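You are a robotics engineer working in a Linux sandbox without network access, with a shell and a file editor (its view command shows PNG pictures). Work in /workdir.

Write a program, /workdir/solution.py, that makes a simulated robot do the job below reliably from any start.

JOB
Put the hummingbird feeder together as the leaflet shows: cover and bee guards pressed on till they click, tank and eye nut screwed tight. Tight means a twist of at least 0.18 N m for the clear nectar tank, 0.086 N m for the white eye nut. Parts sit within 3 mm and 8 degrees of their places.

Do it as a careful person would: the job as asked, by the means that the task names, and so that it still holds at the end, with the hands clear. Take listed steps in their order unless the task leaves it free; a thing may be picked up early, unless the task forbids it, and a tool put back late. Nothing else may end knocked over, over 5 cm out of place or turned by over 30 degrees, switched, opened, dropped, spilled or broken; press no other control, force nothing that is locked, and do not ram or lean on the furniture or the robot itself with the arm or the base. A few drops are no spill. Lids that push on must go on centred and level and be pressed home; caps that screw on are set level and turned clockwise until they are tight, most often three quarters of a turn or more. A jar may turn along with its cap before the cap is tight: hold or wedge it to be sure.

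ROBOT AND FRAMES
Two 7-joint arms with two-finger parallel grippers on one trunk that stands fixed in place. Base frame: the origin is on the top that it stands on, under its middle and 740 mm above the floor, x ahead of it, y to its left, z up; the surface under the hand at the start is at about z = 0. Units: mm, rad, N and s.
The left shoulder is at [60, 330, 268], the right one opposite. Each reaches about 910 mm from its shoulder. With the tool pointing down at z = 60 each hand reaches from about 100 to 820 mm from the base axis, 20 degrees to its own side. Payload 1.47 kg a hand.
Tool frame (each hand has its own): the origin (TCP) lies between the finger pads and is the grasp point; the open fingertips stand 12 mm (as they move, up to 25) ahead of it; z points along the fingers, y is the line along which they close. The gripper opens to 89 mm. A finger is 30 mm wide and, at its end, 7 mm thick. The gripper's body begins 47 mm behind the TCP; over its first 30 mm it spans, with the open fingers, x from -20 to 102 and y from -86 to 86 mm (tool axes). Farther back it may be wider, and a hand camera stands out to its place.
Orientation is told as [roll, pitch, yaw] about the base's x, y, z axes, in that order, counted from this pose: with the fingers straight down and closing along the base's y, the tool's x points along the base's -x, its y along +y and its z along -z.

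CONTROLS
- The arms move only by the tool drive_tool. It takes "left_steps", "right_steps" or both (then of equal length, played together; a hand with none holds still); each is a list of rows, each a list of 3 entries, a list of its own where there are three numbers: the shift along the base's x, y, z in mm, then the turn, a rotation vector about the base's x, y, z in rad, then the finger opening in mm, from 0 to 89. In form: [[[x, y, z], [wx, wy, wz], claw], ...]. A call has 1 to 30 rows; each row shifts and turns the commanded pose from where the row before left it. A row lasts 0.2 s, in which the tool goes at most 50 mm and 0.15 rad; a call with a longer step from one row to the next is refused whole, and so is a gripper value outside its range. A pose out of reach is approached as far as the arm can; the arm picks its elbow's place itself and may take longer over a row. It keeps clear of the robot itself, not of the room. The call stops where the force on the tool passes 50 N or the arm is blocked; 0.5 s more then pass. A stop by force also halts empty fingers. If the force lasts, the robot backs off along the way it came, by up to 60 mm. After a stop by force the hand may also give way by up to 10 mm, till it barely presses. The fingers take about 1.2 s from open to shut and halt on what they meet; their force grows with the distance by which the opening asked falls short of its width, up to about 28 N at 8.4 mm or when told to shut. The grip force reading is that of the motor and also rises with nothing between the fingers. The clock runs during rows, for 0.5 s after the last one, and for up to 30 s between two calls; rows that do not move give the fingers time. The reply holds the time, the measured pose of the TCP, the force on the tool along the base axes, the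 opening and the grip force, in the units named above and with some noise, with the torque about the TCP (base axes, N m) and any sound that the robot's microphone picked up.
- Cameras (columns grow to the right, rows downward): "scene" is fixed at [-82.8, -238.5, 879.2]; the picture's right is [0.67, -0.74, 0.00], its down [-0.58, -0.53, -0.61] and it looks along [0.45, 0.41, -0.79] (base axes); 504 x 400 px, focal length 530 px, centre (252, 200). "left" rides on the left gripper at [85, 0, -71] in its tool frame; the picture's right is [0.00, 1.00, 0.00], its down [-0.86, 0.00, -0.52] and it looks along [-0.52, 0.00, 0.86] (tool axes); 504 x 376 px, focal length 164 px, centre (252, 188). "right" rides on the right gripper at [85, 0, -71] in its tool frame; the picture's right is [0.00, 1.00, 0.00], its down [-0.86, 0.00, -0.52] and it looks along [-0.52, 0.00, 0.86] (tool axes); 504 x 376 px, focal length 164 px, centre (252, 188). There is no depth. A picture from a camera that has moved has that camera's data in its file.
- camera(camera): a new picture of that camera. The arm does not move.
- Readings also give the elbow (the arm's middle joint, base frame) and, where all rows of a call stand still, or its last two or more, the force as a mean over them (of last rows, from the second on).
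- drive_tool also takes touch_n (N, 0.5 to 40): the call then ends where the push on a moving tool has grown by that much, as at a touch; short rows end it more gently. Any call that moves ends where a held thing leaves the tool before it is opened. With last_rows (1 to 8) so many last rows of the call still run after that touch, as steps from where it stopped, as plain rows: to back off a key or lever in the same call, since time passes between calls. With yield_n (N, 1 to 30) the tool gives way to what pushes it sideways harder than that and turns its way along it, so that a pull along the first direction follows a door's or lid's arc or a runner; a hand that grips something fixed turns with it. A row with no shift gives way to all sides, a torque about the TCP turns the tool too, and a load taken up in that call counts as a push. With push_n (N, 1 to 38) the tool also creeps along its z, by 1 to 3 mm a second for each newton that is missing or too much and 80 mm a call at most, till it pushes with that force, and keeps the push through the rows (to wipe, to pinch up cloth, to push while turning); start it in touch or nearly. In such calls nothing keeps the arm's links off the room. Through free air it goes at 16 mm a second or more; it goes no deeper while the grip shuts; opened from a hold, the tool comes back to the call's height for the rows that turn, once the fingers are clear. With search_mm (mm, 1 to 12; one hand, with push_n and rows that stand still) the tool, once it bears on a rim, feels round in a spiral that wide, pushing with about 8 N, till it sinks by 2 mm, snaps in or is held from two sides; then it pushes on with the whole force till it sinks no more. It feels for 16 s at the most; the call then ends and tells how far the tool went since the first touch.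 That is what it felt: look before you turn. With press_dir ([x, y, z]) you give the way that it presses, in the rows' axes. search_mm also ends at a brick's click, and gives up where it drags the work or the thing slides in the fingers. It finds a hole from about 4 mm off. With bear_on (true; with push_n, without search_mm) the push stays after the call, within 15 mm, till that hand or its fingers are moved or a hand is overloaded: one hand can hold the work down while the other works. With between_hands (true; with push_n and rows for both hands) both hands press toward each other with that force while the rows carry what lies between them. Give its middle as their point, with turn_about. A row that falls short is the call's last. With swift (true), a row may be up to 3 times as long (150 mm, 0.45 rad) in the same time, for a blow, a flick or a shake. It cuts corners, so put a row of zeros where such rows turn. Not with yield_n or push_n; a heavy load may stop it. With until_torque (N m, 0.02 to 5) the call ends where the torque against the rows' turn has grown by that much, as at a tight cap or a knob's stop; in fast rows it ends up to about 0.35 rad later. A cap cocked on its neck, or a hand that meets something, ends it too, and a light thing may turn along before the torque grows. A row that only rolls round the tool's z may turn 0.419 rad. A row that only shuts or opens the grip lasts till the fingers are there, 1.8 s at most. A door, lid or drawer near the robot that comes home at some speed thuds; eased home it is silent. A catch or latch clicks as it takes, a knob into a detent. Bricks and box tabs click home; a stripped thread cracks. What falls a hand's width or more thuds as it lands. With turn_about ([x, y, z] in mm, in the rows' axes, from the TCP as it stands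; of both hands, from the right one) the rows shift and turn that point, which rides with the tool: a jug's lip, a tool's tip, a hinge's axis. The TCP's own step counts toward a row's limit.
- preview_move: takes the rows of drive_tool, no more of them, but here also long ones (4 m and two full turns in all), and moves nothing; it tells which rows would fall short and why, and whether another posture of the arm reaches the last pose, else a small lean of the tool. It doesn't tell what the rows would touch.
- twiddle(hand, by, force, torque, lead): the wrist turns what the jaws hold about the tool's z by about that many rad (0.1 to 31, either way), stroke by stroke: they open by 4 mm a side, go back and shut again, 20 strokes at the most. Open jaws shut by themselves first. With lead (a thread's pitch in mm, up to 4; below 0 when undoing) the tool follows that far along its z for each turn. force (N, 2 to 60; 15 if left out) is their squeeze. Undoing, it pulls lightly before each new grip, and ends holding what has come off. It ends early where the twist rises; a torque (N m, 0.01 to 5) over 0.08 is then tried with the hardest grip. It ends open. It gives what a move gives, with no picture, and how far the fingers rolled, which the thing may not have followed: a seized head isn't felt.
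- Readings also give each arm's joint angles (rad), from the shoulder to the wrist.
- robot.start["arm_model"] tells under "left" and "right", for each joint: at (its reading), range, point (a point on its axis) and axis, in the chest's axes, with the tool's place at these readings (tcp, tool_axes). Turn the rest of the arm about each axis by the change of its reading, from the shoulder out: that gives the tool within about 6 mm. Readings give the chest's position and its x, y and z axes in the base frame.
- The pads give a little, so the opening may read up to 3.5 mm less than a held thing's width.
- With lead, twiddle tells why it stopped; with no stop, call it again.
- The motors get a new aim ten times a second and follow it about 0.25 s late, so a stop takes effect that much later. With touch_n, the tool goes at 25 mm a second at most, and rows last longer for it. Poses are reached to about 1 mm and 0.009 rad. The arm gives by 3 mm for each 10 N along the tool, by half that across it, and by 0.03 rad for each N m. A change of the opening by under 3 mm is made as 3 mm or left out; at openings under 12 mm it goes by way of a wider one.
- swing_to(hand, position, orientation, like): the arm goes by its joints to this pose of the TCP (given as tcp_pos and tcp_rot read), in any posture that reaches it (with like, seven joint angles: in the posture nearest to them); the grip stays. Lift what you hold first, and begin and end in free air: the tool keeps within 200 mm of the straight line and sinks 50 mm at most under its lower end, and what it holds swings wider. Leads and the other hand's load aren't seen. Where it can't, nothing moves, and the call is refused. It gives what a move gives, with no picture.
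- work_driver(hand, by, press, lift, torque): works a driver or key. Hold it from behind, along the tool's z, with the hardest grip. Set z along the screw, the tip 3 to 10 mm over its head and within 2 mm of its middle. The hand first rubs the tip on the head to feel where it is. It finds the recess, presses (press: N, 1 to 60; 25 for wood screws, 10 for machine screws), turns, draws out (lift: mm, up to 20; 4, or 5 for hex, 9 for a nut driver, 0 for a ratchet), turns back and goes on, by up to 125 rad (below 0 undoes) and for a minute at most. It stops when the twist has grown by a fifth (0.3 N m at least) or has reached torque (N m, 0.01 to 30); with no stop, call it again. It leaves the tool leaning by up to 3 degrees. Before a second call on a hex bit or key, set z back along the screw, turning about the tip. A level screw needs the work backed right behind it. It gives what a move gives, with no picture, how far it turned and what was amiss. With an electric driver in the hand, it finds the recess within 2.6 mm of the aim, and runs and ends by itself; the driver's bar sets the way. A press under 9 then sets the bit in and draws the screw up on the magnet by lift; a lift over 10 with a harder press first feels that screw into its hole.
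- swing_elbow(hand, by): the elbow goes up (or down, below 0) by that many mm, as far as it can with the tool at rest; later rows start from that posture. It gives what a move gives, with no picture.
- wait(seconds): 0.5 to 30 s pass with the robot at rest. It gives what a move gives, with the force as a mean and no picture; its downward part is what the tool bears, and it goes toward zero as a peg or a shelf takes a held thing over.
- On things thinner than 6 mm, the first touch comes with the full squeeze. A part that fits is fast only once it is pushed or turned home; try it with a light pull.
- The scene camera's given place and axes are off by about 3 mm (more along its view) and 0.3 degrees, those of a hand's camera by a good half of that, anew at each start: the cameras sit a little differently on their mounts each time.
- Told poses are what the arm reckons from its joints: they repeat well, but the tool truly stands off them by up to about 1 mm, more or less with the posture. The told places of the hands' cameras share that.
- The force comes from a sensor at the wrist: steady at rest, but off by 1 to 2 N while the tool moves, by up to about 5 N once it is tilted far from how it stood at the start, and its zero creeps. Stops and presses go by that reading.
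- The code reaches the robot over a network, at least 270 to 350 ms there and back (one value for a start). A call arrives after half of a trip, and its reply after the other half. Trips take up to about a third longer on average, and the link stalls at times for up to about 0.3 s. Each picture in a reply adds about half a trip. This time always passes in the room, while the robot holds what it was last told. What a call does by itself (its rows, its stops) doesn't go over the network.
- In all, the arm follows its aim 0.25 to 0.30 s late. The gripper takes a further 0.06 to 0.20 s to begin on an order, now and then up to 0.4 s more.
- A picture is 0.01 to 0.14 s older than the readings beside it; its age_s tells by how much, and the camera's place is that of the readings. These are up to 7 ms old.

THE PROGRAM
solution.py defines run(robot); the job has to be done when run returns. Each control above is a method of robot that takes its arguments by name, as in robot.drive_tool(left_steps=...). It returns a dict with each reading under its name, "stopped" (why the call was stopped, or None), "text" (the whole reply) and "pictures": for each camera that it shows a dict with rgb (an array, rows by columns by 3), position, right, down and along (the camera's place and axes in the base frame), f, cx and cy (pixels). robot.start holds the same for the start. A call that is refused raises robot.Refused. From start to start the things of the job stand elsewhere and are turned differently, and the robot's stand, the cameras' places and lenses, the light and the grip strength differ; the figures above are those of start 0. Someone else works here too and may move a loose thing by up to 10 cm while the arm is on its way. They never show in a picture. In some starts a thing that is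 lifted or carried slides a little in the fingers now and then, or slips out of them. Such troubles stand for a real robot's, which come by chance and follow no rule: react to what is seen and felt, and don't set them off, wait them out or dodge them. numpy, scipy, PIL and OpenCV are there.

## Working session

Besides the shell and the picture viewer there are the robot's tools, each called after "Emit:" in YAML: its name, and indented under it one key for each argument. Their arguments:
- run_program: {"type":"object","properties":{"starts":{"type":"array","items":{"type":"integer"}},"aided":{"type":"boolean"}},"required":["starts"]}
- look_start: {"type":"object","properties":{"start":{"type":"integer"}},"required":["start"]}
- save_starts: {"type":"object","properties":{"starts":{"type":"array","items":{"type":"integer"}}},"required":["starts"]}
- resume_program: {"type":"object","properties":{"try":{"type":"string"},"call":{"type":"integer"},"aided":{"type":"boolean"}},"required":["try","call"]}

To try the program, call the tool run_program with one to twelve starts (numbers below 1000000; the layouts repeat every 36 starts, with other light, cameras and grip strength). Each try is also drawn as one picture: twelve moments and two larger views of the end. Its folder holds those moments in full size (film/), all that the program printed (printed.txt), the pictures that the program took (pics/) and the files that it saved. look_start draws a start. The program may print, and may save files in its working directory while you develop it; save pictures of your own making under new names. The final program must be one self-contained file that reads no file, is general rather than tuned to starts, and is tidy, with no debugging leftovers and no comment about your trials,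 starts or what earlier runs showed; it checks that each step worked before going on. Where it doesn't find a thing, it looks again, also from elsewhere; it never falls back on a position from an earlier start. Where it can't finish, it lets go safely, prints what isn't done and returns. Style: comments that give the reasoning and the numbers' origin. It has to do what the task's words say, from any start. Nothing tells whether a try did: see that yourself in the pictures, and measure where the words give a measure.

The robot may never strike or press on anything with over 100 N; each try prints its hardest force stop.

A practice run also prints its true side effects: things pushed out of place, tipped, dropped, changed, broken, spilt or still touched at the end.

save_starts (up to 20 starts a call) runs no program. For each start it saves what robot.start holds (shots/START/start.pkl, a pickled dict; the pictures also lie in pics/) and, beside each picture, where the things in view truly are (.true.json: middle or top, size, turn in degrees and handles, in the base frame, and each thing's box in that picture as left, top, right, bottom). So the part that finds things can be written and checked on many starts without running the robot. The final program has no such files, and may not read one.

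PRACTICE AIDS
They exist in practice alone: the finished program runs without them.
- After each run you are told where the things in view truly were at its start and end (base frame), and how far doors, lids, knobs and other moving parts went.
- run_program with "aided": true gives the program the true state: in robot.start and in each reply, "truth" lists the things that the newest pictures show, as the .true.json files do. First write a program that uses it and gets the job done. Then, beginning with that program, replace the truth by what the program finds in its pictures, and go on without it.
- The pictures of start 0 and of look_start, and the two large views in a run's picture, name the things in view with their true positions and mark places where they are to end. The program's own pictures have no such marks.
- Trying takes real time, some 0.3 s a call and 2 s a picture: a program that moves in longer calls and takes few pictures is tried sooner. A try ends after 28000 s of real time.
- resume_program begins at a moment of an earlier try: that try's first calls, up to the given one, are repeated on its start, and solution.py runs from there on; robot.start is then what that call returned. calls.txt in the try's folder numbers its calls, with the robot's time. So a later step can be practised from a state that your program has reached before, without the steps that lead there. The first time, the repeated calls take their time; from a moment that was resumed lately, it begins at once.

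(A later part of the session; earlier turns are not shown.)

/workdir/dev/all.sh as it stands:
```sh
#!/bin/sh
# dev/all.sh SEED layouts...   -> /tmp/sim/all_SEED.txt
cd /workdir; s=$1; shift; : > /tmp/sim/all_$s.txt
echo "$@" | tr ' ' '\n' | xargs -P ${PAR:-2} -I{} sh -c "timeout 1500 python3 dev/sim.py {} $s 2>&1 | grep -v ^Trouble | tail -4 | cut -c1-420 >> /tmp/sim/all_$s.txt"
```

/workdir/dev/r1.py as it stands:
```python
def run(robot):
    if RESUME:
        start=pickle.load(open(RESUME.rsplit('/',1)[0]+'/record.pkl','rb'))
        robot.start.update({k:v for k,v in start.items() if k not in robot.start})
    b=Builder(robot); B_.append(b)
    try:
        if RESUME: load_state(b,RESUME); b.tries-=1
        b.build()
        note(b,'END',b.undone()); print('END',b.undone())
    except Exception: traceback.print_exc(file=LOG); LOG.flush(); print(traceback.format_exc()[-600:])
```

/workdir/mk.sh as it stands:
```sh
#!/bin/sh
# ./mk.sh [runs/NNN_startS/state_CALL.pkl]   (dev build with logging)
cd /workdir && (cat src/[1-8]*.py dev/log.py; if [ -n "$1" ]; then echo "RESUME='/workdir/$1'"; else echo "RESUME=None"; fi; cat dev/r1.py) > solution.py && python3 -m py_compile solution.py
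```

```bash
cd /workdir && cat src/40_vision.py src/45_scene.py
```

```text
# ======================================================================================
# Seeing. Things are found by their colour and outline and then measured by fitting their
# model's edges to the pictures.
# ======================================================================================

# For each colour, a mix of red, green and blue that is high on it and low on all else nearby.
CONTRAST = {"red": (1, -1, 0), "green": (-1, 1, 0), "yellow": (0, 1, -1), "white": (0, 0, 1),
            "wood": (1.5, 0, -0.5), "paper": (1, 0, -1)}
GRID = 4        # px: what hides the table is worked out on a grid this coarse
SQUARE = np.ones((2, 2), np.uint8)


def ramp(x, zero_at, one_at):
    return np.clip((x - zero_at) / (one_at - zero_at), 0, 1)


def sample(image, uv, mode=cv2.INTER_LINEAR):
    """The image at the pixel positions uv (rows, columns, 2); 0 outside it."""
    uv = np.clip(uv, -1e4, 1e4).astype(np.float32)
    return cv2.remap(image, uv[..., 0], uv[..., 1], mode)


class Table:
    """The table's top: a rectangle with corners low and high in the level frame X."""

    def __init__(self, X, low, high):
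        self.X, self.low, self.high = X, low, high

    def inside(self, points):
        """How far the points lie inside its edge."""
        xy = apply(inv(self.X), points)[..., :2]
        return np.minimum(xy - self.low, self.high - xy).min(-1)


class Picture:
    """A picture with the place of its camera. mount: the error of a hand camera's seat (shift
    and turn, tool axes), shared by all its pictures so that a calibration reaches them all."""

    def __init__(self, shot, robot_shapes, tool=None, opening=89.0, mount=None):
        self.rgb = np.asarray(shot["rgb"], np.float32)
        self.size = np.array(self.rgb.shape[1::-1])
        self.f, self.centre = shot["f"], np.array([shot["cx"], shot["cy"]]) - 0.5
        axes = np.array([shot["right"], shot["down"], shot["along"]], float).T
        self.told = pose(shot["position"], Rotation.from_matrix(axes).as_matrix())
        self.tool, self.mount, self.robot_shapes = tool, mount, robot_shapes
        self.own = []       # the hand in front of its own camera
        if tool is not None:
            boxes = np.r_[finger_boxes(opening), HAND_BOXES[:3]]
            self.own = [(Mesh([box(*b) for b in boxes]), tool)]
        self.table, self.cache = None, {}
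        self.place()

    def place(self):
        self.eye, self.axes = self.told[:3, 3], self.told[:3, :3]
        if self.tool is not None:
            R = self.tool[:3, :3]
            self.eye, self.axes = self.eye + R @ self.mount[:3], rot(R @ self.mount[3:]) @ self.axes

    def in_hand(self):
        """The same picture with the tool's frame for the base frame."""
        twin, back = copy.copy(self), inv(self.tool)
        twin.eye, twin.axes = apply(back, self.eye), back[:3, :3] @ self.axes
        twin.own = [(self.own[0][0], np.eye(4))]
        return twin

    def project(self, points):
        q = (points - self.eye) @ self.axes
        return q[..., :2] / np.maximum(q[..., 2:], 1e-3) * self.f + self.centre

    def rays(self, uv):
        flat = (np.asarray(uv, float) - self.centre) / self.f
        return np.concatenate([flat, np.ones_like(flat[..., :1])], -1) @ self.axes.T

    def on_plane(self, uv, z):
        rays = self.rays(uv)
        return self.eye + rays * (z - self.eye[2]) / np.minimum(rays[..., 2:], -1e-6)

    def contains(self, uv, border=3):
        return ((uv > border) & (uv < self.size - 1 - border)).all(-1)

    def depth(self, mesh, X, rays):
        return mesh.depth(apply(inv(X), self.eye), rays @ X[:3, :3])

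    def kept(self, key, make):
        if key not in self.cache:
            self.cache[key] = make()
        return self.cache[key]

    def contrast(self, colour):
        mix = CONTRAST.get(colour, (1 / 3, 1 / 3, 1 / 3))
        return self.kept(("contrast", colour), lambda: self.rgb @ np.array(mix, np.float32))

    def open_view(self, leaflet=None):
        """1 where the picture looks down past the robot (and the leaflet), else 0."""
        def make():
            u, v = np.meshgrid(*(np.arange(GRID / 2, n, GRID) for n in self.size))
            rays = self.rays(np.stack([u, v], -1)).reshape(-1, 3)
            rays /= np.linalg.norm(rays, axis=1)[:, None]
            hidden = rays[:, 2] > -0.2
            for mesh, X in self.own + ([] if leaflet is None else [(LEAFLET.mesh, leaflet)]):
                hidden |= np.isfinite(self.depth(mesh, X, rays))
            for *centre, radius in self.robot_shapes:
                ball = centre - self.eye
                if norm(ball) > radius + 15:
                    along, touch = rays @ ball, math.sqrt(ball @ ball - radius ** 2)
                    meets = along - np.sqrt(np.maximum(along ** 2 - touch ** 2, 0))
                    hidden |= (along > touch) & (self.eye[2] + meets * rays[:, 2] > 0)
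            hidden = cv2.dilate(hidden.reshape(u.shape).astype(np.uint8), np.ones((3, 3), np.uint8))
            return 1 - cv2.resize(hidden, tuple(map(int, self.size)),
                                  interpolation=cv2.INTER_NEAREST).astype(np.float32)
        return self.kept(("open", None if leaflet is None else leaflet.tobytes()), make)

    def tones(self):
        """log(red / green), log(green / blue) and log(blue), each less that of the grey table,
        which takes out the camera's exposure and colour cast. The last is scaled up where the
        picture is so bright that white can't rise as far over the table as it usually does."""
        def make():
            rgb = cv2.GaussianBlur(self.rgb, (0, 0), 0.6) + 6
            some = rgb[::3, ::3]
            grey = ((some.min(2) > 0.75 * some.max(2)) & (some.max(2) < 215)
                    & (self.open_view()[::3, ::3] > 0))
            if self.table is not None:      # other tables stand near by, and some are greyish too
                uv = np.stack(np.meshgrid(*(np.arange(0, n, 3) for n in self.size)), -1)
                ours = grey & (self.table.inside(self.on_plane(uv, 0)) > 0)
                grey = ours if ours.sum() > 200 else grey
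            table = np.median(some[grey], 0) if grey.sum() > 200 else np.full(3, 100, np.float32)
            r, g, b = cv2.split(np.log(rgb / table))
            return r - g, g - b, b * max(1.0, 0.55 / math.log(261 / table[2]))
        return self.kept("tones", make)

    def share(self, colour):
        """How far each pixel has that colour, 0 to 1. The bounds lie between the tones measured
        on the things: white (0, 0.05, 0.8), wood (0.1, 0.26, 0.4), paper (0.08, 0.14, 0.4), yellow
        (0.2, 1.0, -0.8), green (-0.55, 0.45, -0.6), red (over 1, about 0) and the table (0, 0, -0.3
        to 0.2)."""
        def make():
            a, b, light = self.tones()
            if colour == "red":
                return ramp(a, 0.5, 0.85) * ramp(b, 0.65, 0.45)
            if colour == "green":
                return ramp(a, -0.12, -0.26) * ramp(b, 0.0, 0.12)
            if colour == "yellow":
                return ramp(b, 0.4, 0.65) * ramp(a, 0.6, 0.45) * ramp(a, -0.12, 0.0)
            if colour == "white":
                return (ramp(light, 0.22, 0.45) * ramp(np.abs(a), 0.25, 0.15)
                        * ramp(a + b, 0.25, 0.16))
            if colour == "wood":        # in a bright picture its top is burnt out to white
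                return np.maximum(ramp(self.rgb[..., 1], 235, 250), ramp(a + b, 0.14, 0.24)
                                  * ramp(a, 0.6, 0.45) * ramp(a, -0.1, -0.04) * ramp(b, 0.7, 0.5))
            if colour == "paper":       # the brighter it shows, the less of its cream is left
                return (ramp(a + b + 0.3 * light, 0.12, 0.2) * ramp(a, 0.3, 0.2)
                        * ramp(a, -0.06, -0.02) * ramp(b, 0.33, 0.25))
            return ramp(np.abs(a), 0.16, 0.1) * ramp(np.abs(b), 0.18, 0.12) * ramp(light, 0.5, 0.35)
        return self.kept(("share", colour), make)

    def silhouette(self, things, grow):
        """1 where the things' outlines, grown by so many px, cover the picture."""
        mask = np.zeros(self.rgb.shape[:2], np.uint8)
        for thing in things:
            for solid in thing.kind.solids:
                points = apply(thing.X, solid.reshape(-1, 3))
                if ((points - self.eye) @ self.axes[:, 2]).min() > 5:
                    uv = np.clip(self.project(points), -3000, 3000).round().astype(np.int32)
                    cv2.fillConvexPoly(mask, cv2.convexHull(uv), 1)
        return cv2.dilate(mask, np.ones((2 * grow + 1,) * 2, np.uint8)).astype(np.float32)


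def model_edges(kind, X, picture, hiders, creases):
    """Points on the edges that the picture should show: places, pixels, outward normals in the
    picture, and which of them lie on the thing's outline."""
    mesh = kind.mesh
    front = (mesh.normals * (mesh.quads[:, 0] - apply(inv(X), picture.eye))).sum(1) < 0
    first, second = front[mesh.sides].T
    chosen = np.nonzero((first != second) | (first & second & mesh.sharp & creases))[0]
    ends = apply(X, mesh.ends[chosen])
    uv = picture.project(ends)
    seen = picture.contains(uv, -200).all(1)
    chosen, ends, along = chosen[seen], ends[seen], (uv[:, 1] - uv[:, 0])[seen]
    if not len(chosen):
        return np.zeros((0, 3)), np.zeros((0, 2)), np.zeros((0, 2)), np.zeros(0, bool)
    length = np.linalg.norm(along, axis=1) + 1e-9
    run = np.cumsum(length)
    at = np.arange(0.5, run[-1], max(1.5, run[-1] / 600))
    k = np.searchsorted(run, at)
    t = ((run[k] - at) / length[k])[:, None]
    points = ends[k, 0] * t + ends[k, 1] * (1 - t)
    normals = along[k, ::-1] * (-1, 1) / (length[k] * np.where(first[chosen[k]], 1, -1))[:, None]
    uv, rays = picture.project(points), points - picture.eye
    keep = picture.contains(uv)
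    limit = 1 - 0.4 / np.linalg.norm(rays, axis=1)
    for other_mesh, Y in [(mesh, X)] + picture.own + hiders:
        keep[keep] = picture.depth(other_mesh, Y, rays[keep]) > limit[keep]
    points, uv, normals = points[keep], uv[keep], normals[keep]
    outline = np.isinf(picture.depth(mesh, X, picture.rays(uv + 1.2 * normals)))
    keep = outline | creases
    return points[keep], uv[keep], normals[keep], outline[keep]


def picture_edges(picture, colour, uv, normals, outline, reach):
    """How far along each normal the nearest strong edge lies (px), and how much it counts.

    On the outline the thing's colour must fall off outward; inside, any step in brightness does."""
    steps = np.arange(-reach - 0.75, reach + 0.8, 0.25)
    line = uv[:, None] + normals[:, None] * steps[None, :, None]
    tint, light = (sample(picture.contrast(c), line, cv2.INTER_CUBIC) for c in (colour, None))
    fall = np.where(outline[:, None], tint[:, :-6] - tint[:, 6:],
                    np.abs(light[:, :-6] - light[:, 6:]))
    steps = steps[3:-3]
    peak = np.zeros(fall.shape, bool)
    peak[:, 1:-1] = (fall[:, 1:-1] >= fall[:, :-2]) & (fall[:, 1:-1] > fall[:, 2:])
    nearness = np.exp(-0.5 * (steps / np.where(outline, reach, 1.2)[:, None]) ** 2)
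    j = np.clip(np.argmax(fall * peak * nearness, 1), 1, len(steps) - 2)
    row = np.arange(len(j))
    y0, y1, y2 = fall[row, j - 1], fall[row, j] * peak[row, j], fall[row, j + 1]
    offset = steps[j] + 0.25 * np.clip(0.5 * (y0 - y2) / np.minimum(y0 - 2 * y1 + y2, -1e-6), -1, 1)
    usual = max(float(np.median(y1[outline])) if outline.any() else 0.0, 10.0)
    return offset, np.where(outline, ramp(y1, max(3.0, 0.15 * usual), usual), ramp(y1, 8, 30))


MOUNT_SPREAD = np.array([2, 2, 2, 0.004, 0.004, 0.004])     # of a hand camera's seat, as told


def fit(kind, X, pictures, spread=(20, 20, 20, 0.5, 0.5, 0.5), reaches=(5, 3, 2, 1.5), axes=None,
        others=(), mount=None):
    """Moves pose X till the model's edges lie on the pictures' edges (Gauss-Newton).

    spread: how far the middle and the turn may be expected to differ from X, along the given
    axes (else the base's). reaches: px searched in each round. With a mount, the camera's seat
    is fitted too. Gives the pose and the share of the outline that was found where expected."""
    start, bias, found = X, 0.0, 0.0
    frame = np.kron(np.eye(2), np.eye(3) if axes is None else axes)
    prior = frame @ np.diag(1 / np.square(np.asarray(spread, float))) @ frame.T
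    middle = apply(X, kind.middle)
    hiders = [(t.kind.mesh, t.X) for t in others
              if norm((t.middle - middle)[:2]) < t.kind.radius + kind.radius + 40]
    for reach in reaches:
        terms = []
        for picture in pictures:
            points, uv, normals, outline = model_edges(kind, X, picture, hiders,
                                                       kind.creases and reach <= 2)
            if outline.sum() >= 8:
                offset, weight = picture_edges(picture, kind.colour, uv, normals, outline, reach)
                terms.append((picture, apply(inv(X), points), uv + normals * offset[:, None],
                              normals, outline, weight))
        if not terms:
            return X, 0.0
        for _ in range(3):
            # The unknowns: the pose (6), how much blur swells the outline (1), the mount (6).
            middle = apply(X, kind.middle)
            H, g = np.zeros((13, 13)), np.zeros(13)
            H[:6, :6], H[6, 6], H[7:, 7:] = prior, 1 / 0.15 ** 2, np.diag(MOUNT_SPREAD ** -2.0)
            g[:6] = prior @ np.r_[middle - apply(start, kind.middle),
                                  rotvec(X[:3, :3] @ start[:3, :3].T)]
            g[6] = H[6, 6] * bias
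            if mount is not None:
                g[7:] = H[7:, 7:] @ mount
            hits = []
            for picture, local, edge, normals, outline, weight in terms:
                points = apply(X, local)
                q = (points - picture.eye) @ picture.axes
                miss = ((picture.project(points) - edge) * normals).sum(1) + bias * outline
                slope = (np.c_[normals, -(normals * q[:, :2]).sum(1) / q[:, 2]]
                         * picture.f / q[:, 2:]) @ picture.axes.T
                J = np.c_[slope, np.cross(points - middle, slope), outline, np.zeros((len(q), 6))]
                if mount is not None:
                    R = picture.tool[:3, :3]
                    J[:, 7:] = -np.c_[slope @ R, np.cross(points - picture.eye, slope) @ R]
                # Neighbouring points err alike: a picture counts as 40 points good to 0.3 px.
                w = weight / (1 + (miss / (0.35 * reach)) ** 2) * min(1, 40 / len(q)) / 0.3 ** 2
                H += J.T @ (J * w[:, None])
                g += J.T @ (miss * w)
                hits.append(((np.abs(miss) < 1.0) & (weight > 0))[outline])
            step = -np.linalg.solve(H, g)
            X, bias = shifted(turned(X, step[3:6], middle), step[:3]), bias + step[6]
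            if mount is not None:
                mount += step[7:]
                for picture in pictures:
                    picture.place()
            found = float(np.concatenate(hits).mean())
< truncated lines 282-406 >
...ll, z=10.0):
        self.pictures, self.cell = pictures, cell
        ticks = np.arange(-half, half, cell)
        x, y = np.meshgrid(centre[0] + ticks, centre[1] + ticks)
        self.places = np.stack([x, y, np.full(x.shape, z)], -1)
        self.pixels = [p.project(self.places).astype(np.float32) for p in pictures]
        self.weights = [sample(p.open_view(leaflet), uv)
                        * (500 / np.linalg.norm(self.places - p.eye, axis=-1)) ** 4
                        for p, uv in zip(pictures, self.pixels)]

    def of(self, image):
        """The chart of image(picture). Where no picture is within about a metre it fades to 0."""
        layers = zip(self.pictures, self.pixels, self.weights)
        return (sum(sample(image(p), uv) * weight for p, uv, weight in layers)
                / np.maximum(sum(self.weights), 0.1))

    def patches(self, mask):
        """The connected patches of a mask, each as the places that it covers."""
        count, labels = cv2.connectedComponents(mask.astype(np.uint8))
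        places, labels = self.places[labels > 0], labels[labels > 0]
        return [places[labels == k] for k in range(1, count)]


class Scene:
    """The things on the table, kept up to date from the pictures."""

    def __init__(self):
        self.things, self.leaflet = [], None
        self.table = None
        self.hints = []             # (colour, place) of patches that no thing accounts for

    def loose(self, kind):
        return [t for t in self.things if t.kind is kind and t.seat is None]

    def missing(self):
        have = [t.kind for t in self.things]
        have += [BASIN, COVER] * have.count(BOWL)
        return [kind for kind in KINDS if have.count(kind) < kind.count]

    def chart_table(self, pictures):
        """The leaflet stands square on the table. From the place before it, the table goes on in
        each direction till there is a row with hardly any grey in it."""
        X = pose(TABLE_MIDDLE) if self.leaflet is None else self.leaflet @ pose((-250, 0, 0))
        for _ in range(2):      # the second time the pictures know which grey is the table's
            chart = Chart(pictures, self.leaflet, X[:3, 3], 1200, 10.0)
            grey = chart.of(lambda p: p.share("table")) > 0.6
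            xy = apply(inv(X), chart.places)[..., :2]
            # Parts and the arms' feet can cover two thirds of a short row, and half of a long one.
            low, high = np.array([-350.0, -250]), np.array([450.0, 250])
            for k, least in ((1, 0.15), (0, 0.33)):
                band = (xy[..., 1 - k] > low[1 - k]) & (xy[..., 1 - k] < high[1 - k])
                rows = np.round(xy[..., k][band] / 12).astype(int) + 150
                share = np.bincount(rows, grey[band], 301) / (np.bincount(rows, None, 301) + 1)
                bare = np.nonzero(share < least)[0] - 150
                low[k], high[k] = 12 * (bare[bare < 0].max() + 1), 12 * (bare[bare >= 0].min() - 1)
            self.table = Table(X, low, high)
            for picture in pictures:
                picture.table = self.table
                picture.cache = {key: v for key, v in picture.cache.items() if key[0] == "open"}

    def on_table(self, place, margin):
        """Whether a place is that far from the table's edge and from the leaflet."""
        if self.table.inside(place) < margin:
            return False
        if self.leaflet is not None:
            x, y, _ = apply(inv(self.leaflet), place)
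            if x > 15 - margin and abs(y) < 205 + margin:
                return False
        return True

    def views(self, points, pictures, others):
        """The nearest pictures in which most of the points are in plain sight."""
        out, middle = [], points.mean(0)
        for picture in sorted(pictures, key=lambda p: norm(p.eye - middle)):
            distance = norm(picture.eye - middle)
            if len(out) == 3 or (len(out) == 2 and distance > 1.5 * norm(out[0].eye - middle)):
                break
            seen = sample(picture.open_view(self.leaflet), picture.project(points)[None])[0] > 0.5
            for t in others:
                off_line = segment_distances(picture.eye, middle, t.middle[None])[0]
                if t.middle[2] > middle[2] + 15 and off_line < t.kind.radius:
                    seen &= picture.depth(t.kind.mesh, t.X, points - picture.eye) > 0.9
            if seen.mean() > 0.5:
                out.append(picture)
        return out

    def masks(self, kind, near, pictures, others):
        """Each picture with the pixels that show neither the robot nor another known thing."""
        out = []
        for picture in pictures:
            mask = picture.open_view(self.leaflet)
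            for t in others:
                if norm(t.middle - near) < t.kind.radius + kind.radius + 60:
                    shown = 1 if t.kind.colour == kind.colour else picture.share(t.kind.colour)
                    mask = mask * (1 - picture.silhouette([t], 0) * shown)
            out.append((picture, mask))
        return out

    def overlap(self, thing, pictures, reach):
        """How well a known thing's outline lies on its colour, within reach of its place."""
        others = [t for t in self.things if t is not thing]
        masks = self.masks(thing.kind, thing.middle, pictures, others)
        return match(thing.kind, [thing.X], thing.middle, reach, masks)[0][0]

    def rate(self, kind, X, pictures, others, spread=ON_TABLE):
        """Fits a pose and rates it, 0 to 1, by its overlap with its colour and the edges found."""
        X, found = fit(kind, X, pictures, spread, (3, 2, 1.5), others=others)
        thing = Thing(kind, X)
        masks = self.masks(kind, thing.middle, pictures, others)
        overlap = match(kind, [X], thing.middle, 0, masks)[0][0]
        thing.rating = found * overlap
        thing.range = min(norm(p.eye - thing.middle) for p in pictures)
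        low = apply(X, kind.hull)[:, 2].min()
        if abs(low) < 4:        # heights are seen less exactly than that; it lies on the table
            thing.X = shifted(X, -low * EZ)
        if low > 2.5 and spread is ON_TABLE:        # it can hardly float, so it may lie otherwise
            thing.rating -= 0.05
        if kind.bore:       # its outline is much the same either way up, and it is seldom upturned
            errors = np.array([shading_error(kind, X, picture) for picture in pictures])
            thing.rating -= 0.4 * np.maximum(errors - 0.2, 0).mean() + 0.1 * (X[2, 2] < -0.5)
        return thing

    def best_of(self, kind, guesses, near, reach, pictures, others, spread=ON_TABLE):
        """Fits the best matching guess for each way of lying, and the next best others that
        differ from those; gives their ratings."""
        ranked = match(kind, guesses, near, reach, self.masks(kind, near, pictures, others))
        good = [X for score, X in ranked if score >= max(0.25, 0.8 * ranked[0][0])]
        tried = list({kind.lie_of(X)[0]: X for X in good[::-1]}.values())
        for X in good:
            if len(tried) < 4 and all(kind.turn_between(X, Y) > 0.4 for Y in tried):
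                tried.append(X)
        return [self.rate(kind, X, pictures, others, spread) for X in tried]

    def identify(self, kind, near, reach, pictures, others):
        """The thing of that kind that explains the pictures best within reach of a point."""
        guesses = guesses_for(kind, near)
        near = apply(guesses[-1], kind.middle)
        views = self.views(near + 0.5 * kind.radius * PROBES, pictures, others)
        if not views:
            return None
        found = self.best_of(kind, guesses, near, reach, views, others)
        if (kind.radius < 35 and len(views) > 1 and norm(views[0].eye - near) < CLOSE
                and all(t.rating < CLEAR for t in found)):
            found += self.propped_up(kind, near, reach, views, others)
        # From afar, where they can't be told apart, the usual way of lying is the likelier.
        return max(found, default=None,
                   key=lambda t: t.rating + 0.1 * (t.range > CLOSE and kind.lie_of(t.X)[0] == 0))

    def standing_tank(self, near, pictures):
        """A standing tank is so tall that its patch on the chart lies far from its foot, which is
        where charts at several heights agree. It stands on the table, or 5 mm up in the block."""
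        charts = [Chart(pictures, self.leaflet, near, 200, 4.0, z) for z in (40, 75, 110)]
        white = np.min([chart.of(lambda p: p.share("white")) for chart in charts], 0)
        x, y, _ = charts[0].places.reshape(-1, 3)[cv2.blur(white, (9, 9)).argmax()]
        X = pose((x, y, 3))
        near = apply(X, TANK.middle)
        views = self.views(near + 0.5 * TANK.radius * PROBES, pictures, self.things)
        spread = (5, 5, 3, 0.02, 0.02, 0.01)
        return self.best_of(TANK, [X], near, 20, views, self.things, spread) if views else []

    def stand_tank(self):
        """Its foot is hard to see, so the height of a standing tank is taken from what it is on."""
        for tank in self.loose(TANK):
            if tank.X[2, 2] > 0.99 and tank.X[2, 3] < 10:
                held = any(norm((t.middle - tank.middle)[:2]) < 20 for t in self.loose(BLOCK))
                tank.X = shifted(tank.X, (5 * held - tank.X[2, 3]) * EZ)

    def propped_up(self, kind, near, reach, views, others):
        """Tries all ways of lying, at the height where the views' patches of colour coincide."""
        best, masks = (0.0, near), self.masks(kind, near, views, others)
        images = [p.share(kind.colour) * mask for p, mask in masks]
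        for z in np.arange(6, 60, 3.0):
            chart = Chart(views, self.leaflet, near, kind.radius + 15, 1.5, z)
            both = np.min([sample(image, uv) for image, uv in zip(images, chart.pixels)], 0)
            if both.sum() > best[0]:
                best = (both.sum(), np.tensordot(both, chart.places, 2) / both.sum())
        if best[0] < 20:
            return []
        guesses = [shifted(X, best[1] - apply(X, kind.middle))
                   for X in guesses_for(kind, near, kind.lies + ALL_WAYS)]
        found = self.best_of(kind, guesses, best[1], min(reach, 10), views, others, ANY_WAY)
        for thing in found:
            thing.rating -= 0.05        # more freedom fits a little better in any case
        return found

    def confirm(self, thing, pictures, anew=False):
        """Measures a known thing again where the pictures allow; forgets one that is gone."""
        kind, others = thing.kind, [t for t in self.things if t is not thing]
        views = self.views(thing.middle + 0.5 * kind.radius * PROBES, pictures, others)
        if not views:
            return
        distance = norm(views[0].eye - thing.middle)
        if not anew and (len(views) < 2 or distance > 0.8 * thing.range):
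            if distance > 450 or self.overlap(thing, views, 3) > 0.25:
                return
        lying = kind.lie_of(thing.X)[1] < 0.1
        found = [self.rate(kind, thing.X, views, others, ON_TABLE if lying else ANY_WAY)]
        if anew or thing.range > CLOSE or found[0].rating < max(CLEAR, 0.85 * thing.rating):
            found.append(self.identify(kind, thing.middle, 10, views, others))
        best = max((t for t in found if t is not None), key=lambda t: t.rating)
        if best.rating < BELIEVED:
            self.things.remove(thing)
        else:
            thing.X, thing.rating, thing.range = best.X, best.rating, best.range

    def seeds(self, colour, chart):
        """(Middle, radius) of the patches of a colour that no known thing accounts for."""
        known = [t for t in self.things if t.kind.colour == colour or "wood" == colour
                 or (t.kind.colour, colour) == ("wood", "white")]
        mask = chart.of(lambda p: p.share(colour) * (1 - p.silhouette(known, 2))) > 0.35
        mask = cv2.morphologyEx(mask.astype(np.uint8), cv2.MORPH_CLOSE, np.ones((3, 3), np.uint8))
        least = 0.3 * min(kind.radius for kind in KINDS if kind.colour == colour)
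        seeds = [(patch.mean(0), chart.cell * math.sqrt(len(patch) / PI))
                 for patch in chart.patches(mask)]
        return [(near, size) for near, size in seeds
                if least < size < 130 and self.on_table(near, 12)]

    def search(self, colour, chart):
        """Adds the things that the patches of one colour show; gives how many."""
        found, before = [], len(self.things)
        for near, size in self.seeds(colour, chart):
            self.hints.append((colour, near))
            found += [self.identify(kind, near, 6 + size, chart.pictures, self.things)
                      for kind in KINDS
                      if kind.colour == colour and 0.2 * kind.radius < size < 2 * kind.radius + 3]
            if colour in ("white", "wood") and size > 12 and TANK in self.missing():
                found += self.standing_tank(near, chart.pictures)
        # Parts in the feeder are no loose ones, even where it has turned unseen.
        seated = [t for t in self.things if t.seat is not None]
        found = [t for t in found
                 if t is not None and sum(s.kind is t.kind for s in seated) < t.kind.count
                 and all(norm((s.middle - t.middle)[:2]) > 15 for s in seated if s.kind is t.kind)]

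        def belief(thing):      # one too many of a kind needs better proof
            return thing.rating - 0.2 * (thing.kind not in self.missing())

        while found and belief(max(found, key=belief)) > BELIEVED:
            best = max(found, key=belief)
            self.things.append(best)
            found = [t for t in found if norm((t.middle - best.middle)[:2])
                     > 0.5 * (t.kind.radius + best.kind.radius)]
        return len(self.things) - before

    def update(self, pictures, centre, half, target=None):
        """Checks the loose things round a place against the pictures and looks for new ones."""
        for thing in sorted(self.things, key=lambda t: t is not target):
            if (thing.seat is None and thing.kind is not BOWL
                    and norm((thing.middle - centre)[:2]) < half + thing.kind.radius):
                self.confirm(thing, pictures, thing is target)
        chart = Chart(pictures, self.leaflet, centre, half, 1.5 if half < 300 else 3.0)
        for _ in range(3):      # things that touch make one patch and come to light in turn
            self.hints = []
            colours = "wood", "red", "white", "green", "yellow"
            if not sum(self.search(colour, chart) for colour in colours):
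                break
        for kind in KINDS:      # where there are too many, the barely believed ones are false
            doubtful = sorted(self.loose(kind), key=lambda t: t.rating)
            for thing in doubtful[:max(0, sum(t.kind is kind for t in self.things) - kind.count)]:
                if thing.rating < BELIEVED + 0.1 and not thing.moved:
                    self.things.remove(thing)
        self.stand_tank()
```

```bash
cd /workdir && ./mk.sh && mkdir -p /tmp/sim && time (DROP=0.12 DIST=1 timeout 560 dev/all.sh 71 18 27); cat /tmp/sim/all_71.txt
```

```text
The tank is screwed on with 0.38 N m.
The eye nut is screwed on with 0.38 N m.
27 71 DONE 822 calls 69s aside 2 | ['moved perch [ 269. -111.    8.]', 'drop perch', 'drop flower', 'HIT 366 right -1.55 50.00', 'drop bee guard', 'drop bee guard', 'HIT 417 right -0.52 50.00', 'drop bee guard'] ['the grip on the perch failed']
The tank is screwed on with 0.00 N m.
The eye nut is screwed on with 0.38 N m.
18 71 DONE 919 calls 113s aside 2 | ['drop perch', 'moved perch [182.  94.  13.]', 'drop perch', 'HIT 199 right -6.25 50.00', 'HIT 201 right -3.49 50.00', 'drop perch', 'drop flower', 'HIT 450 left -1.56 50.00'] ['the perch has slipped out', 'the grip on the perch failed', 'the perch has slipped out', 'the bee guard has slipped out', 'the eye nut has slipped out', 'the eye nut has slipped out']
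real	1m53.597s
user	2m59.563s
sys	0m0.469s
```

```bash
cd /workdir && cat src/75_look.py src/90_run.py
```

```text
# ======================================================================================
# Looking
# ======================================================================================

# Azimuth from the shoulder (degrees, toward the arm's own side), radius and outward lean. The
# upright views cover the table up to the arm's foot, the leaning ones all that it can reach.
SURVEY = ((55, 380, 0), (55, 540, 0.5), (5, 540, 0.5), (5, 380, 0), (-45, 380, 0), (-45, 540, 0.5))
LUGS = COVER.fine[np.linalg.norm(COVER.fine[:, :2], axis=1) > 68]


class Watcher(Mover):
    """Takes the hand cameras to where they see what is needed."""

    def __init__(self, robot):
        super().__init__(robot)
        self.feeder = None          # the covered basin, once the cover is on
        self.calibrated = set()
        self.tries = 0              # since the last part was fitted; each looks from another side

    def picture(self, hand):
        picture = self.rig.picture(hand)
        picture.table = self.scene.table
        load = self.state(hand)[1]
        if load is not None:
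            picture.own.append((load.kind.mesh, picture.tool @ inv(load.G)))
        return picture

    def follow_load(self, pictures):
        """Sees whether the part has slid or pivoted between the pads, and follows it if so."""
        load, kind = self.load, self.load.kind
        views, X = [p.in_hand() for p in pictures[-2:]], inv(load.G)
        stays = fit(kind, X, views, (0.3, 0.3, 0.5, 0.01, 0.01, 0.01), (1.5,))[1]
        Y, found = fit(kind, X, views, (2, 0.3, 5, 0.01, 0.15, 0.02), (8, 5, 3, 2, 1.5))
        # Along the line of sight the fit is unsure, so only what moves in the picture counts.
        now, then = (views[0].project(apply(Z, kind.cloud)) for Z in (Y, X))
        moved = np.linalg.norm(now - then, axis=1).mean()
        self.note("held", kind.name, apply(Y, kind.middle) - apply(X, kind.middle),
                  rotvec(Y @ inv(X)) / DEG, "moved", moved, "found", stays, found)
        load.astray = max(stays, found) < 0.3       # a held part shows half its outline or more
        if moved > 3 and found > max(0.5, stays + 0.2):
            self.note("SLIP")
            load.G, load.slid = inv(Y), True
            for picture in pictures:
                picture.own[1] = (kind.mesh, picture.tool @ Y)

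    def note(self, *words):
        pass

    def prepare(self):
        """The leaflet tells where the railing is, so it is looked for before the arms travel."""
        rig = self.rig
        overhead = Picture(rig.call("camera", camera="scene")["pictures"]["scene"], rig.shapes())
        first = [overhead] + [rig.picture(hand) for hand in HANDS]
        self.scene.leaflet = find_leaflet(first)
        self.get_ready()
        self.survey(first=first)

    def survey(self, turn=0.0, first=()):
        """Looks the whole table over with both hands, then closer wherever a patch is in doubt.
        first: the pictures that the leaflet is known from, if it is to be placed better."""
        scene, pictures = self.scene, []
        for hand in HANDS:
            arm = self.rig.arms[hand]
            for azimuth, radius, lean in SURVEY:
                for z, less in itertools.product((300, HIGH), (0, 70, 140)):
                    T = arm.pose_at(arm.side * azimuth * DEG + turn, radius - less, z, 0, 0, -lean)
                    if self.can_look_from(self.room(hand), hand, T):
                        if self.visit(hand, T, 89.0):
                            pictures.append(self.picture(hand))
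                        break
        if not pictures:
            raise Trouble("the hands can't get a view of the table")
        if first:
            scene.leaflet = find_leaflet(first + pictures)
        scene.chart_table(pictures)
        scene.update(pictures, TABLE_MIDDLE, 900)
        for colour, near in list(scene.hints):
            if any(kind.colour == colour for kind in scene.missing()):
                self.look_round(near)

    def viewpoints(self, hand, near, clear, like, others):
        """Pairs of tool poses from which the camera sees a place from two sides, the TCP at least
        `clear` away from it. The first is nearly over it. The second has it between the fingers,
        if possible with the tool turned like the pose given."""
        room, arm, load = self.room(hand), self.rig.arms[hand], self.state(hand)[1]
        clouds = [apply(t.X, t.kind.cloud) for t in others if t.middle[2] > near[2] + 15]

        def serves(T):
            eye = apply(T, CAMERA)
            if not (all(segment_distances(eye, near, cloud).min() > 3 for cloud in clouds)
                    and self.can_look_from(room, hand, T)):
                return False
            balls = np.r_[room.fixed, with_cables(arm.balls(arm.posture(T)))[LINK_OF < 4]]
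            return (segment_distances(eye, near, balls[:, :3]) > balls[:, 3] + 5).all()

        leans = [(0, 0)] + [size * level(a * PI / 4)[1::-1] for size in (-0.4, -0.8)
                            for a in (0, 4, 1, -1, 2, -2, 3, -3)]
        turns = [arm.pose_at(heading(near - arm.shoulder), 0, 0, roll, *lean)[:3, :3]
                 for lean in leans for roll in np.roll((0, 1.5, -1.5, 2.6, -2.6), 1 - self.tries)]
        ways = [] if like is None else [(more, like[:3, :3]) for more in (0, 25, 60)]
        for more, R in ways + list(itertools.product((0, 60, 130, 230), turns)):
            T = backed(pose(near, R), clear + more)
            flat = rot(align(R[:, 2], -EZ)) @ R
            offsets = [(-85, 0), (-60, 60), (-60, -60), (0, 75), (0, -75)]
            if load is not None and load.kind.radius > 35:     # a wide load hides what is under it
                T, offsets = shifted(T, flat @ (-95, 0, 0)), [(0, 70), (0, -70)]
            if serves(T):
                beside = (shifted(T, flat @ (x, y, 0)) for x, y in offsets)
                yield from itertools.islice(((U, T) for U in beside if serves(U)), 1)

    def look(self, hand, near, size, clear, like=None, past=()):
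        """Two or more close pictures of a place of that size; past: things that may hide it."""
        pictures, others = [], [t for t in self.scene.things if t not in past]
        for pair in itertools.islice(self.viewpoints(hand, near, clear, like, others), 6):
            pictures += [self.picture(hand) for T in pair if self.visit(hand, T, 89.0)]
            if len(self.scene.views(near + 0.5 * size * PROBES, pictures, others)) > 1:
                if self.state(hand)[1] is not None:
                    self.follow_load(pictures)
                return pictures
        raise Trouble(f"the {hand} hand can't get a view")

    def look_round(self, near):
        """Brings what is known round a place up to date, with whichever hand gets there."""
        clear = 240 if TANK in self.scene.missing() else 130      # it may stand there, 175 mm tall
        near = near * (1, 1, 0) + 10 * EZ
        past = [t for t in self.scene.things if norm((t.middle - near)[:2]) < t.kind.radius + 15]
        for hand in sorted(HANDS, key=lambda h: abs(norm(near - self.rig.arms[h].shoulder) - 520)):
            try:
                self.scene.update(self.look(hand, near, 20, clear, past=past), near, 220)
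                return
            except Trouble:
                continue

    def inspect(self, hand, thing, like=None):
        """Measures a loose thing from close by; forgets it if it is no longer there."""
        top = apply(thing.X, thing.kind.hull)[:, 2].max()
        clear = max(top - thing.middle[2] + 55, 1.3 * thing.kind.radius)
        pictures = self.look(hand, thing.middle, thing.kind.radius, clear, like, [thing])
        self.scene.update(pictures, thing.middle, 180, thing)

    def calibrate(self, hand, thing):
        """A camera sits up to 3 mm off its told place. That error turns with the hand while the
        basin stays, so pictures from all round it tell the two apart."""
        arm, pictures = self.rig.arms[hand], []
        near = thing.middle
        top = max(apply(t.X, t.kind.hull)[:, 2].max() for t in self.feeder_parts() + [thing])
        for roll, back in ((-2.4, 0), (-1.2, 75), (0, 0), (1.2, 75), (2.4, 0)):
            R = arm.pose_at(heading(near - arm.shoulder), 0, 0, roll)[:3, :3]
            for z in top + np.array([80, 130, 200]):
                T = pose((near[0], near[1], z), R) @ pose((-back, 0, 0))
                if self.room(hand).allows(T, 89):
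                    if self.visit(hand, T, 89.0):
                        pictures.append(self.picture(hand))
                    break
        others = [t for t in self.scene.things if t is not thing]
        mount, X = self.rig.mounts[hand], upright(thing.X, COVER_SEAT * (thing.kind is BOWL))
        for reaches in ((8, 6, 4), (3, 2, 1.5)):
            X, found = fit(thing.kind, X, pictures, (5, 5, 0.3, 0.002, 0.002, 0.1),
                           reaches, None, others, mount)
        self.note("mount", hand, mount * (1, 1, 1, 1000, 1000, 1000), found, len(pictures), X)
        if len(pictures) < 3 or found < 0.6:
            mount[:] = 0
            raise Trouble(f"the {hand} camera could not be calibrated")
        self.calibrated.add(hand)

    def feeder_parts(self):
        return [t for t in self.scene.things if t.seat is not None or t is self.feeder]

    def set_feeder(self, X):
        self.feeder.X = X
        for thing in self.scene.things:
            if thing.seat is not None:
                thing.X = X @ thing.seat

    def landmark(self):
        """The part by which the feeder is found: the cover, till the hat hides it."""
        return next((t for t in self.feeder_parts() if t.kind is HAT), self.feeder)

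    def turn_of_feeder(self, X, pictures, loose):
        """The turn from pose X at which its lugs, perches and flowers lie best on their colours.
        Its edges show no more than about 3 degrees of turn."""
        angles = np.arange(-45, 45) * DEG
        marks = [(COVER, LUGS)] + [(t.kind, apply(t.seat, t.kind.fine))
                                   for t in self.feeder_parts() if t.kind in (PERCH, FLOWER)]
        scores = -0.1 * np.abs(angles)       # where nothing shows, it hasn't turned
        for kind, points in marks:
            places = apply(X, points @ about_z(-angles))
            for picture, usable in self.scene.masks(kind, places[45].mean(0), pictures, loose):
                colour = picture.share(kind.colour) * usable
                scores += sample(colour, picture.project(places)).mean(1)
        return angles[scores.argmax()]

    def fit_feeder(self, X, pictures):
        """Fits the cover's pose, beginning at X. Gives the share of outline found, and the pose."""
        parts, mark = self.feeder_parts(), self.landmark()
        loose = [t for t in self.scene.things if t not in parts]

        def fitted(X):
            if mark is self.feeder:
                seated = [Thing(t.kind, X @ t.seat) for t in parts if t is not mark]
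                Y, found = fit(BOWL, X, pictures, (4, 4, 1, 0.003, 0.003, 0.1),
                               others=loose + seated)
                return found, upright(Y, COVER_SEAT)
            # What matters under the hat is the stem, which the hat's hub is round.
            Y, found = fit(HAT, X @ mark.seat, pictures, (4, 4, 2, 0.03, 0.03, 0.001), others=loose)
            return found, shifted(X, apply(Y - X @ mark.seat, (0, 0, 30)) * (1, 1, 0))

        found, X = fitted(X)
        turn = self.turn_of_feeder(X, pictures, loose)
        again = fitted(X @ spin(EZ, turn)) if abs(turn) > 1.5 * DEG else (found, X)
        self.note("feeder", mark.kind.name, X, found, "turn", turn / DEG, *again)
        return again if again[0] > found - 0.02 else (found, X)

    def measure_feeder(self, pictures):
        """Finds the feeder again, since pushing drags and turns it. Gives whether it was found."""
        scene, mark = self.scene, self.landmark()
        found, X = self.fit_feeder(self.feeder.X, pictures)
        if found < 0.8:
            loose = [t for t in scene.things if t not in self.feeder_parts()]
            masks = scene.masks(mark.kind, mark.middle, pictures, loose)
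            Y = match(mark.kind, [mark.X], mark.middle, 120, masks)[0][1]
            afar = self.fit_feeder(Y @ inv(mark.X) @ self.feeder.X, pictures)
            found, X = max((found, X), afar, key=lambda pair: pair[0])
        if found > 0.5:
            self.set_feeder(X)
        return found > 0.5

    def is_displaced(self, perch, pictures):
        """A seated perch shows over 0.8 of its outline where it belongs, another under 0.4."""
        others = [t for t in self.scene.things if t is not perch]
        views = self.scene.views(apply(perch.X, PERCH.hull), pictures, others)
        spread = (2, 2, 0.5, 0.02, 0.02, 0.05)
        return (bool(views)
                and fit(PERCH, perch.X, views, spread, (3, 2, 1.5), others=others)[1] < 0.55)

    def check_perches(self, hand, pictures):
        """A perch only stands in its socket. One that a closer look, too, shows to have been
        knocked out is to be fitted again."""
        for perch in [t for t in self.feeder_parts() if t.kind is PERCH]:
            if self.is_displaced(perch, pictures):
                self.note("PERCH DOUBT", perch.X)
                closer = self.look(hand, perch.middle, PERCH.radius, 90, past=[perch])
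                self.measure_feeder(closer)
                if self.is_displaced(perch, closer):
                    self.note("PERCH GONE", perch.X)
                    self.scene.things.remove(perch)
                    self.lost = perch.middle


def run(robot):
    builder = Builder(robot)
    builder.build()
    undone = builder.undone()
    print("Not done: " + "; ".join(undone) + "." if undone else "The feeder is put together.")
```

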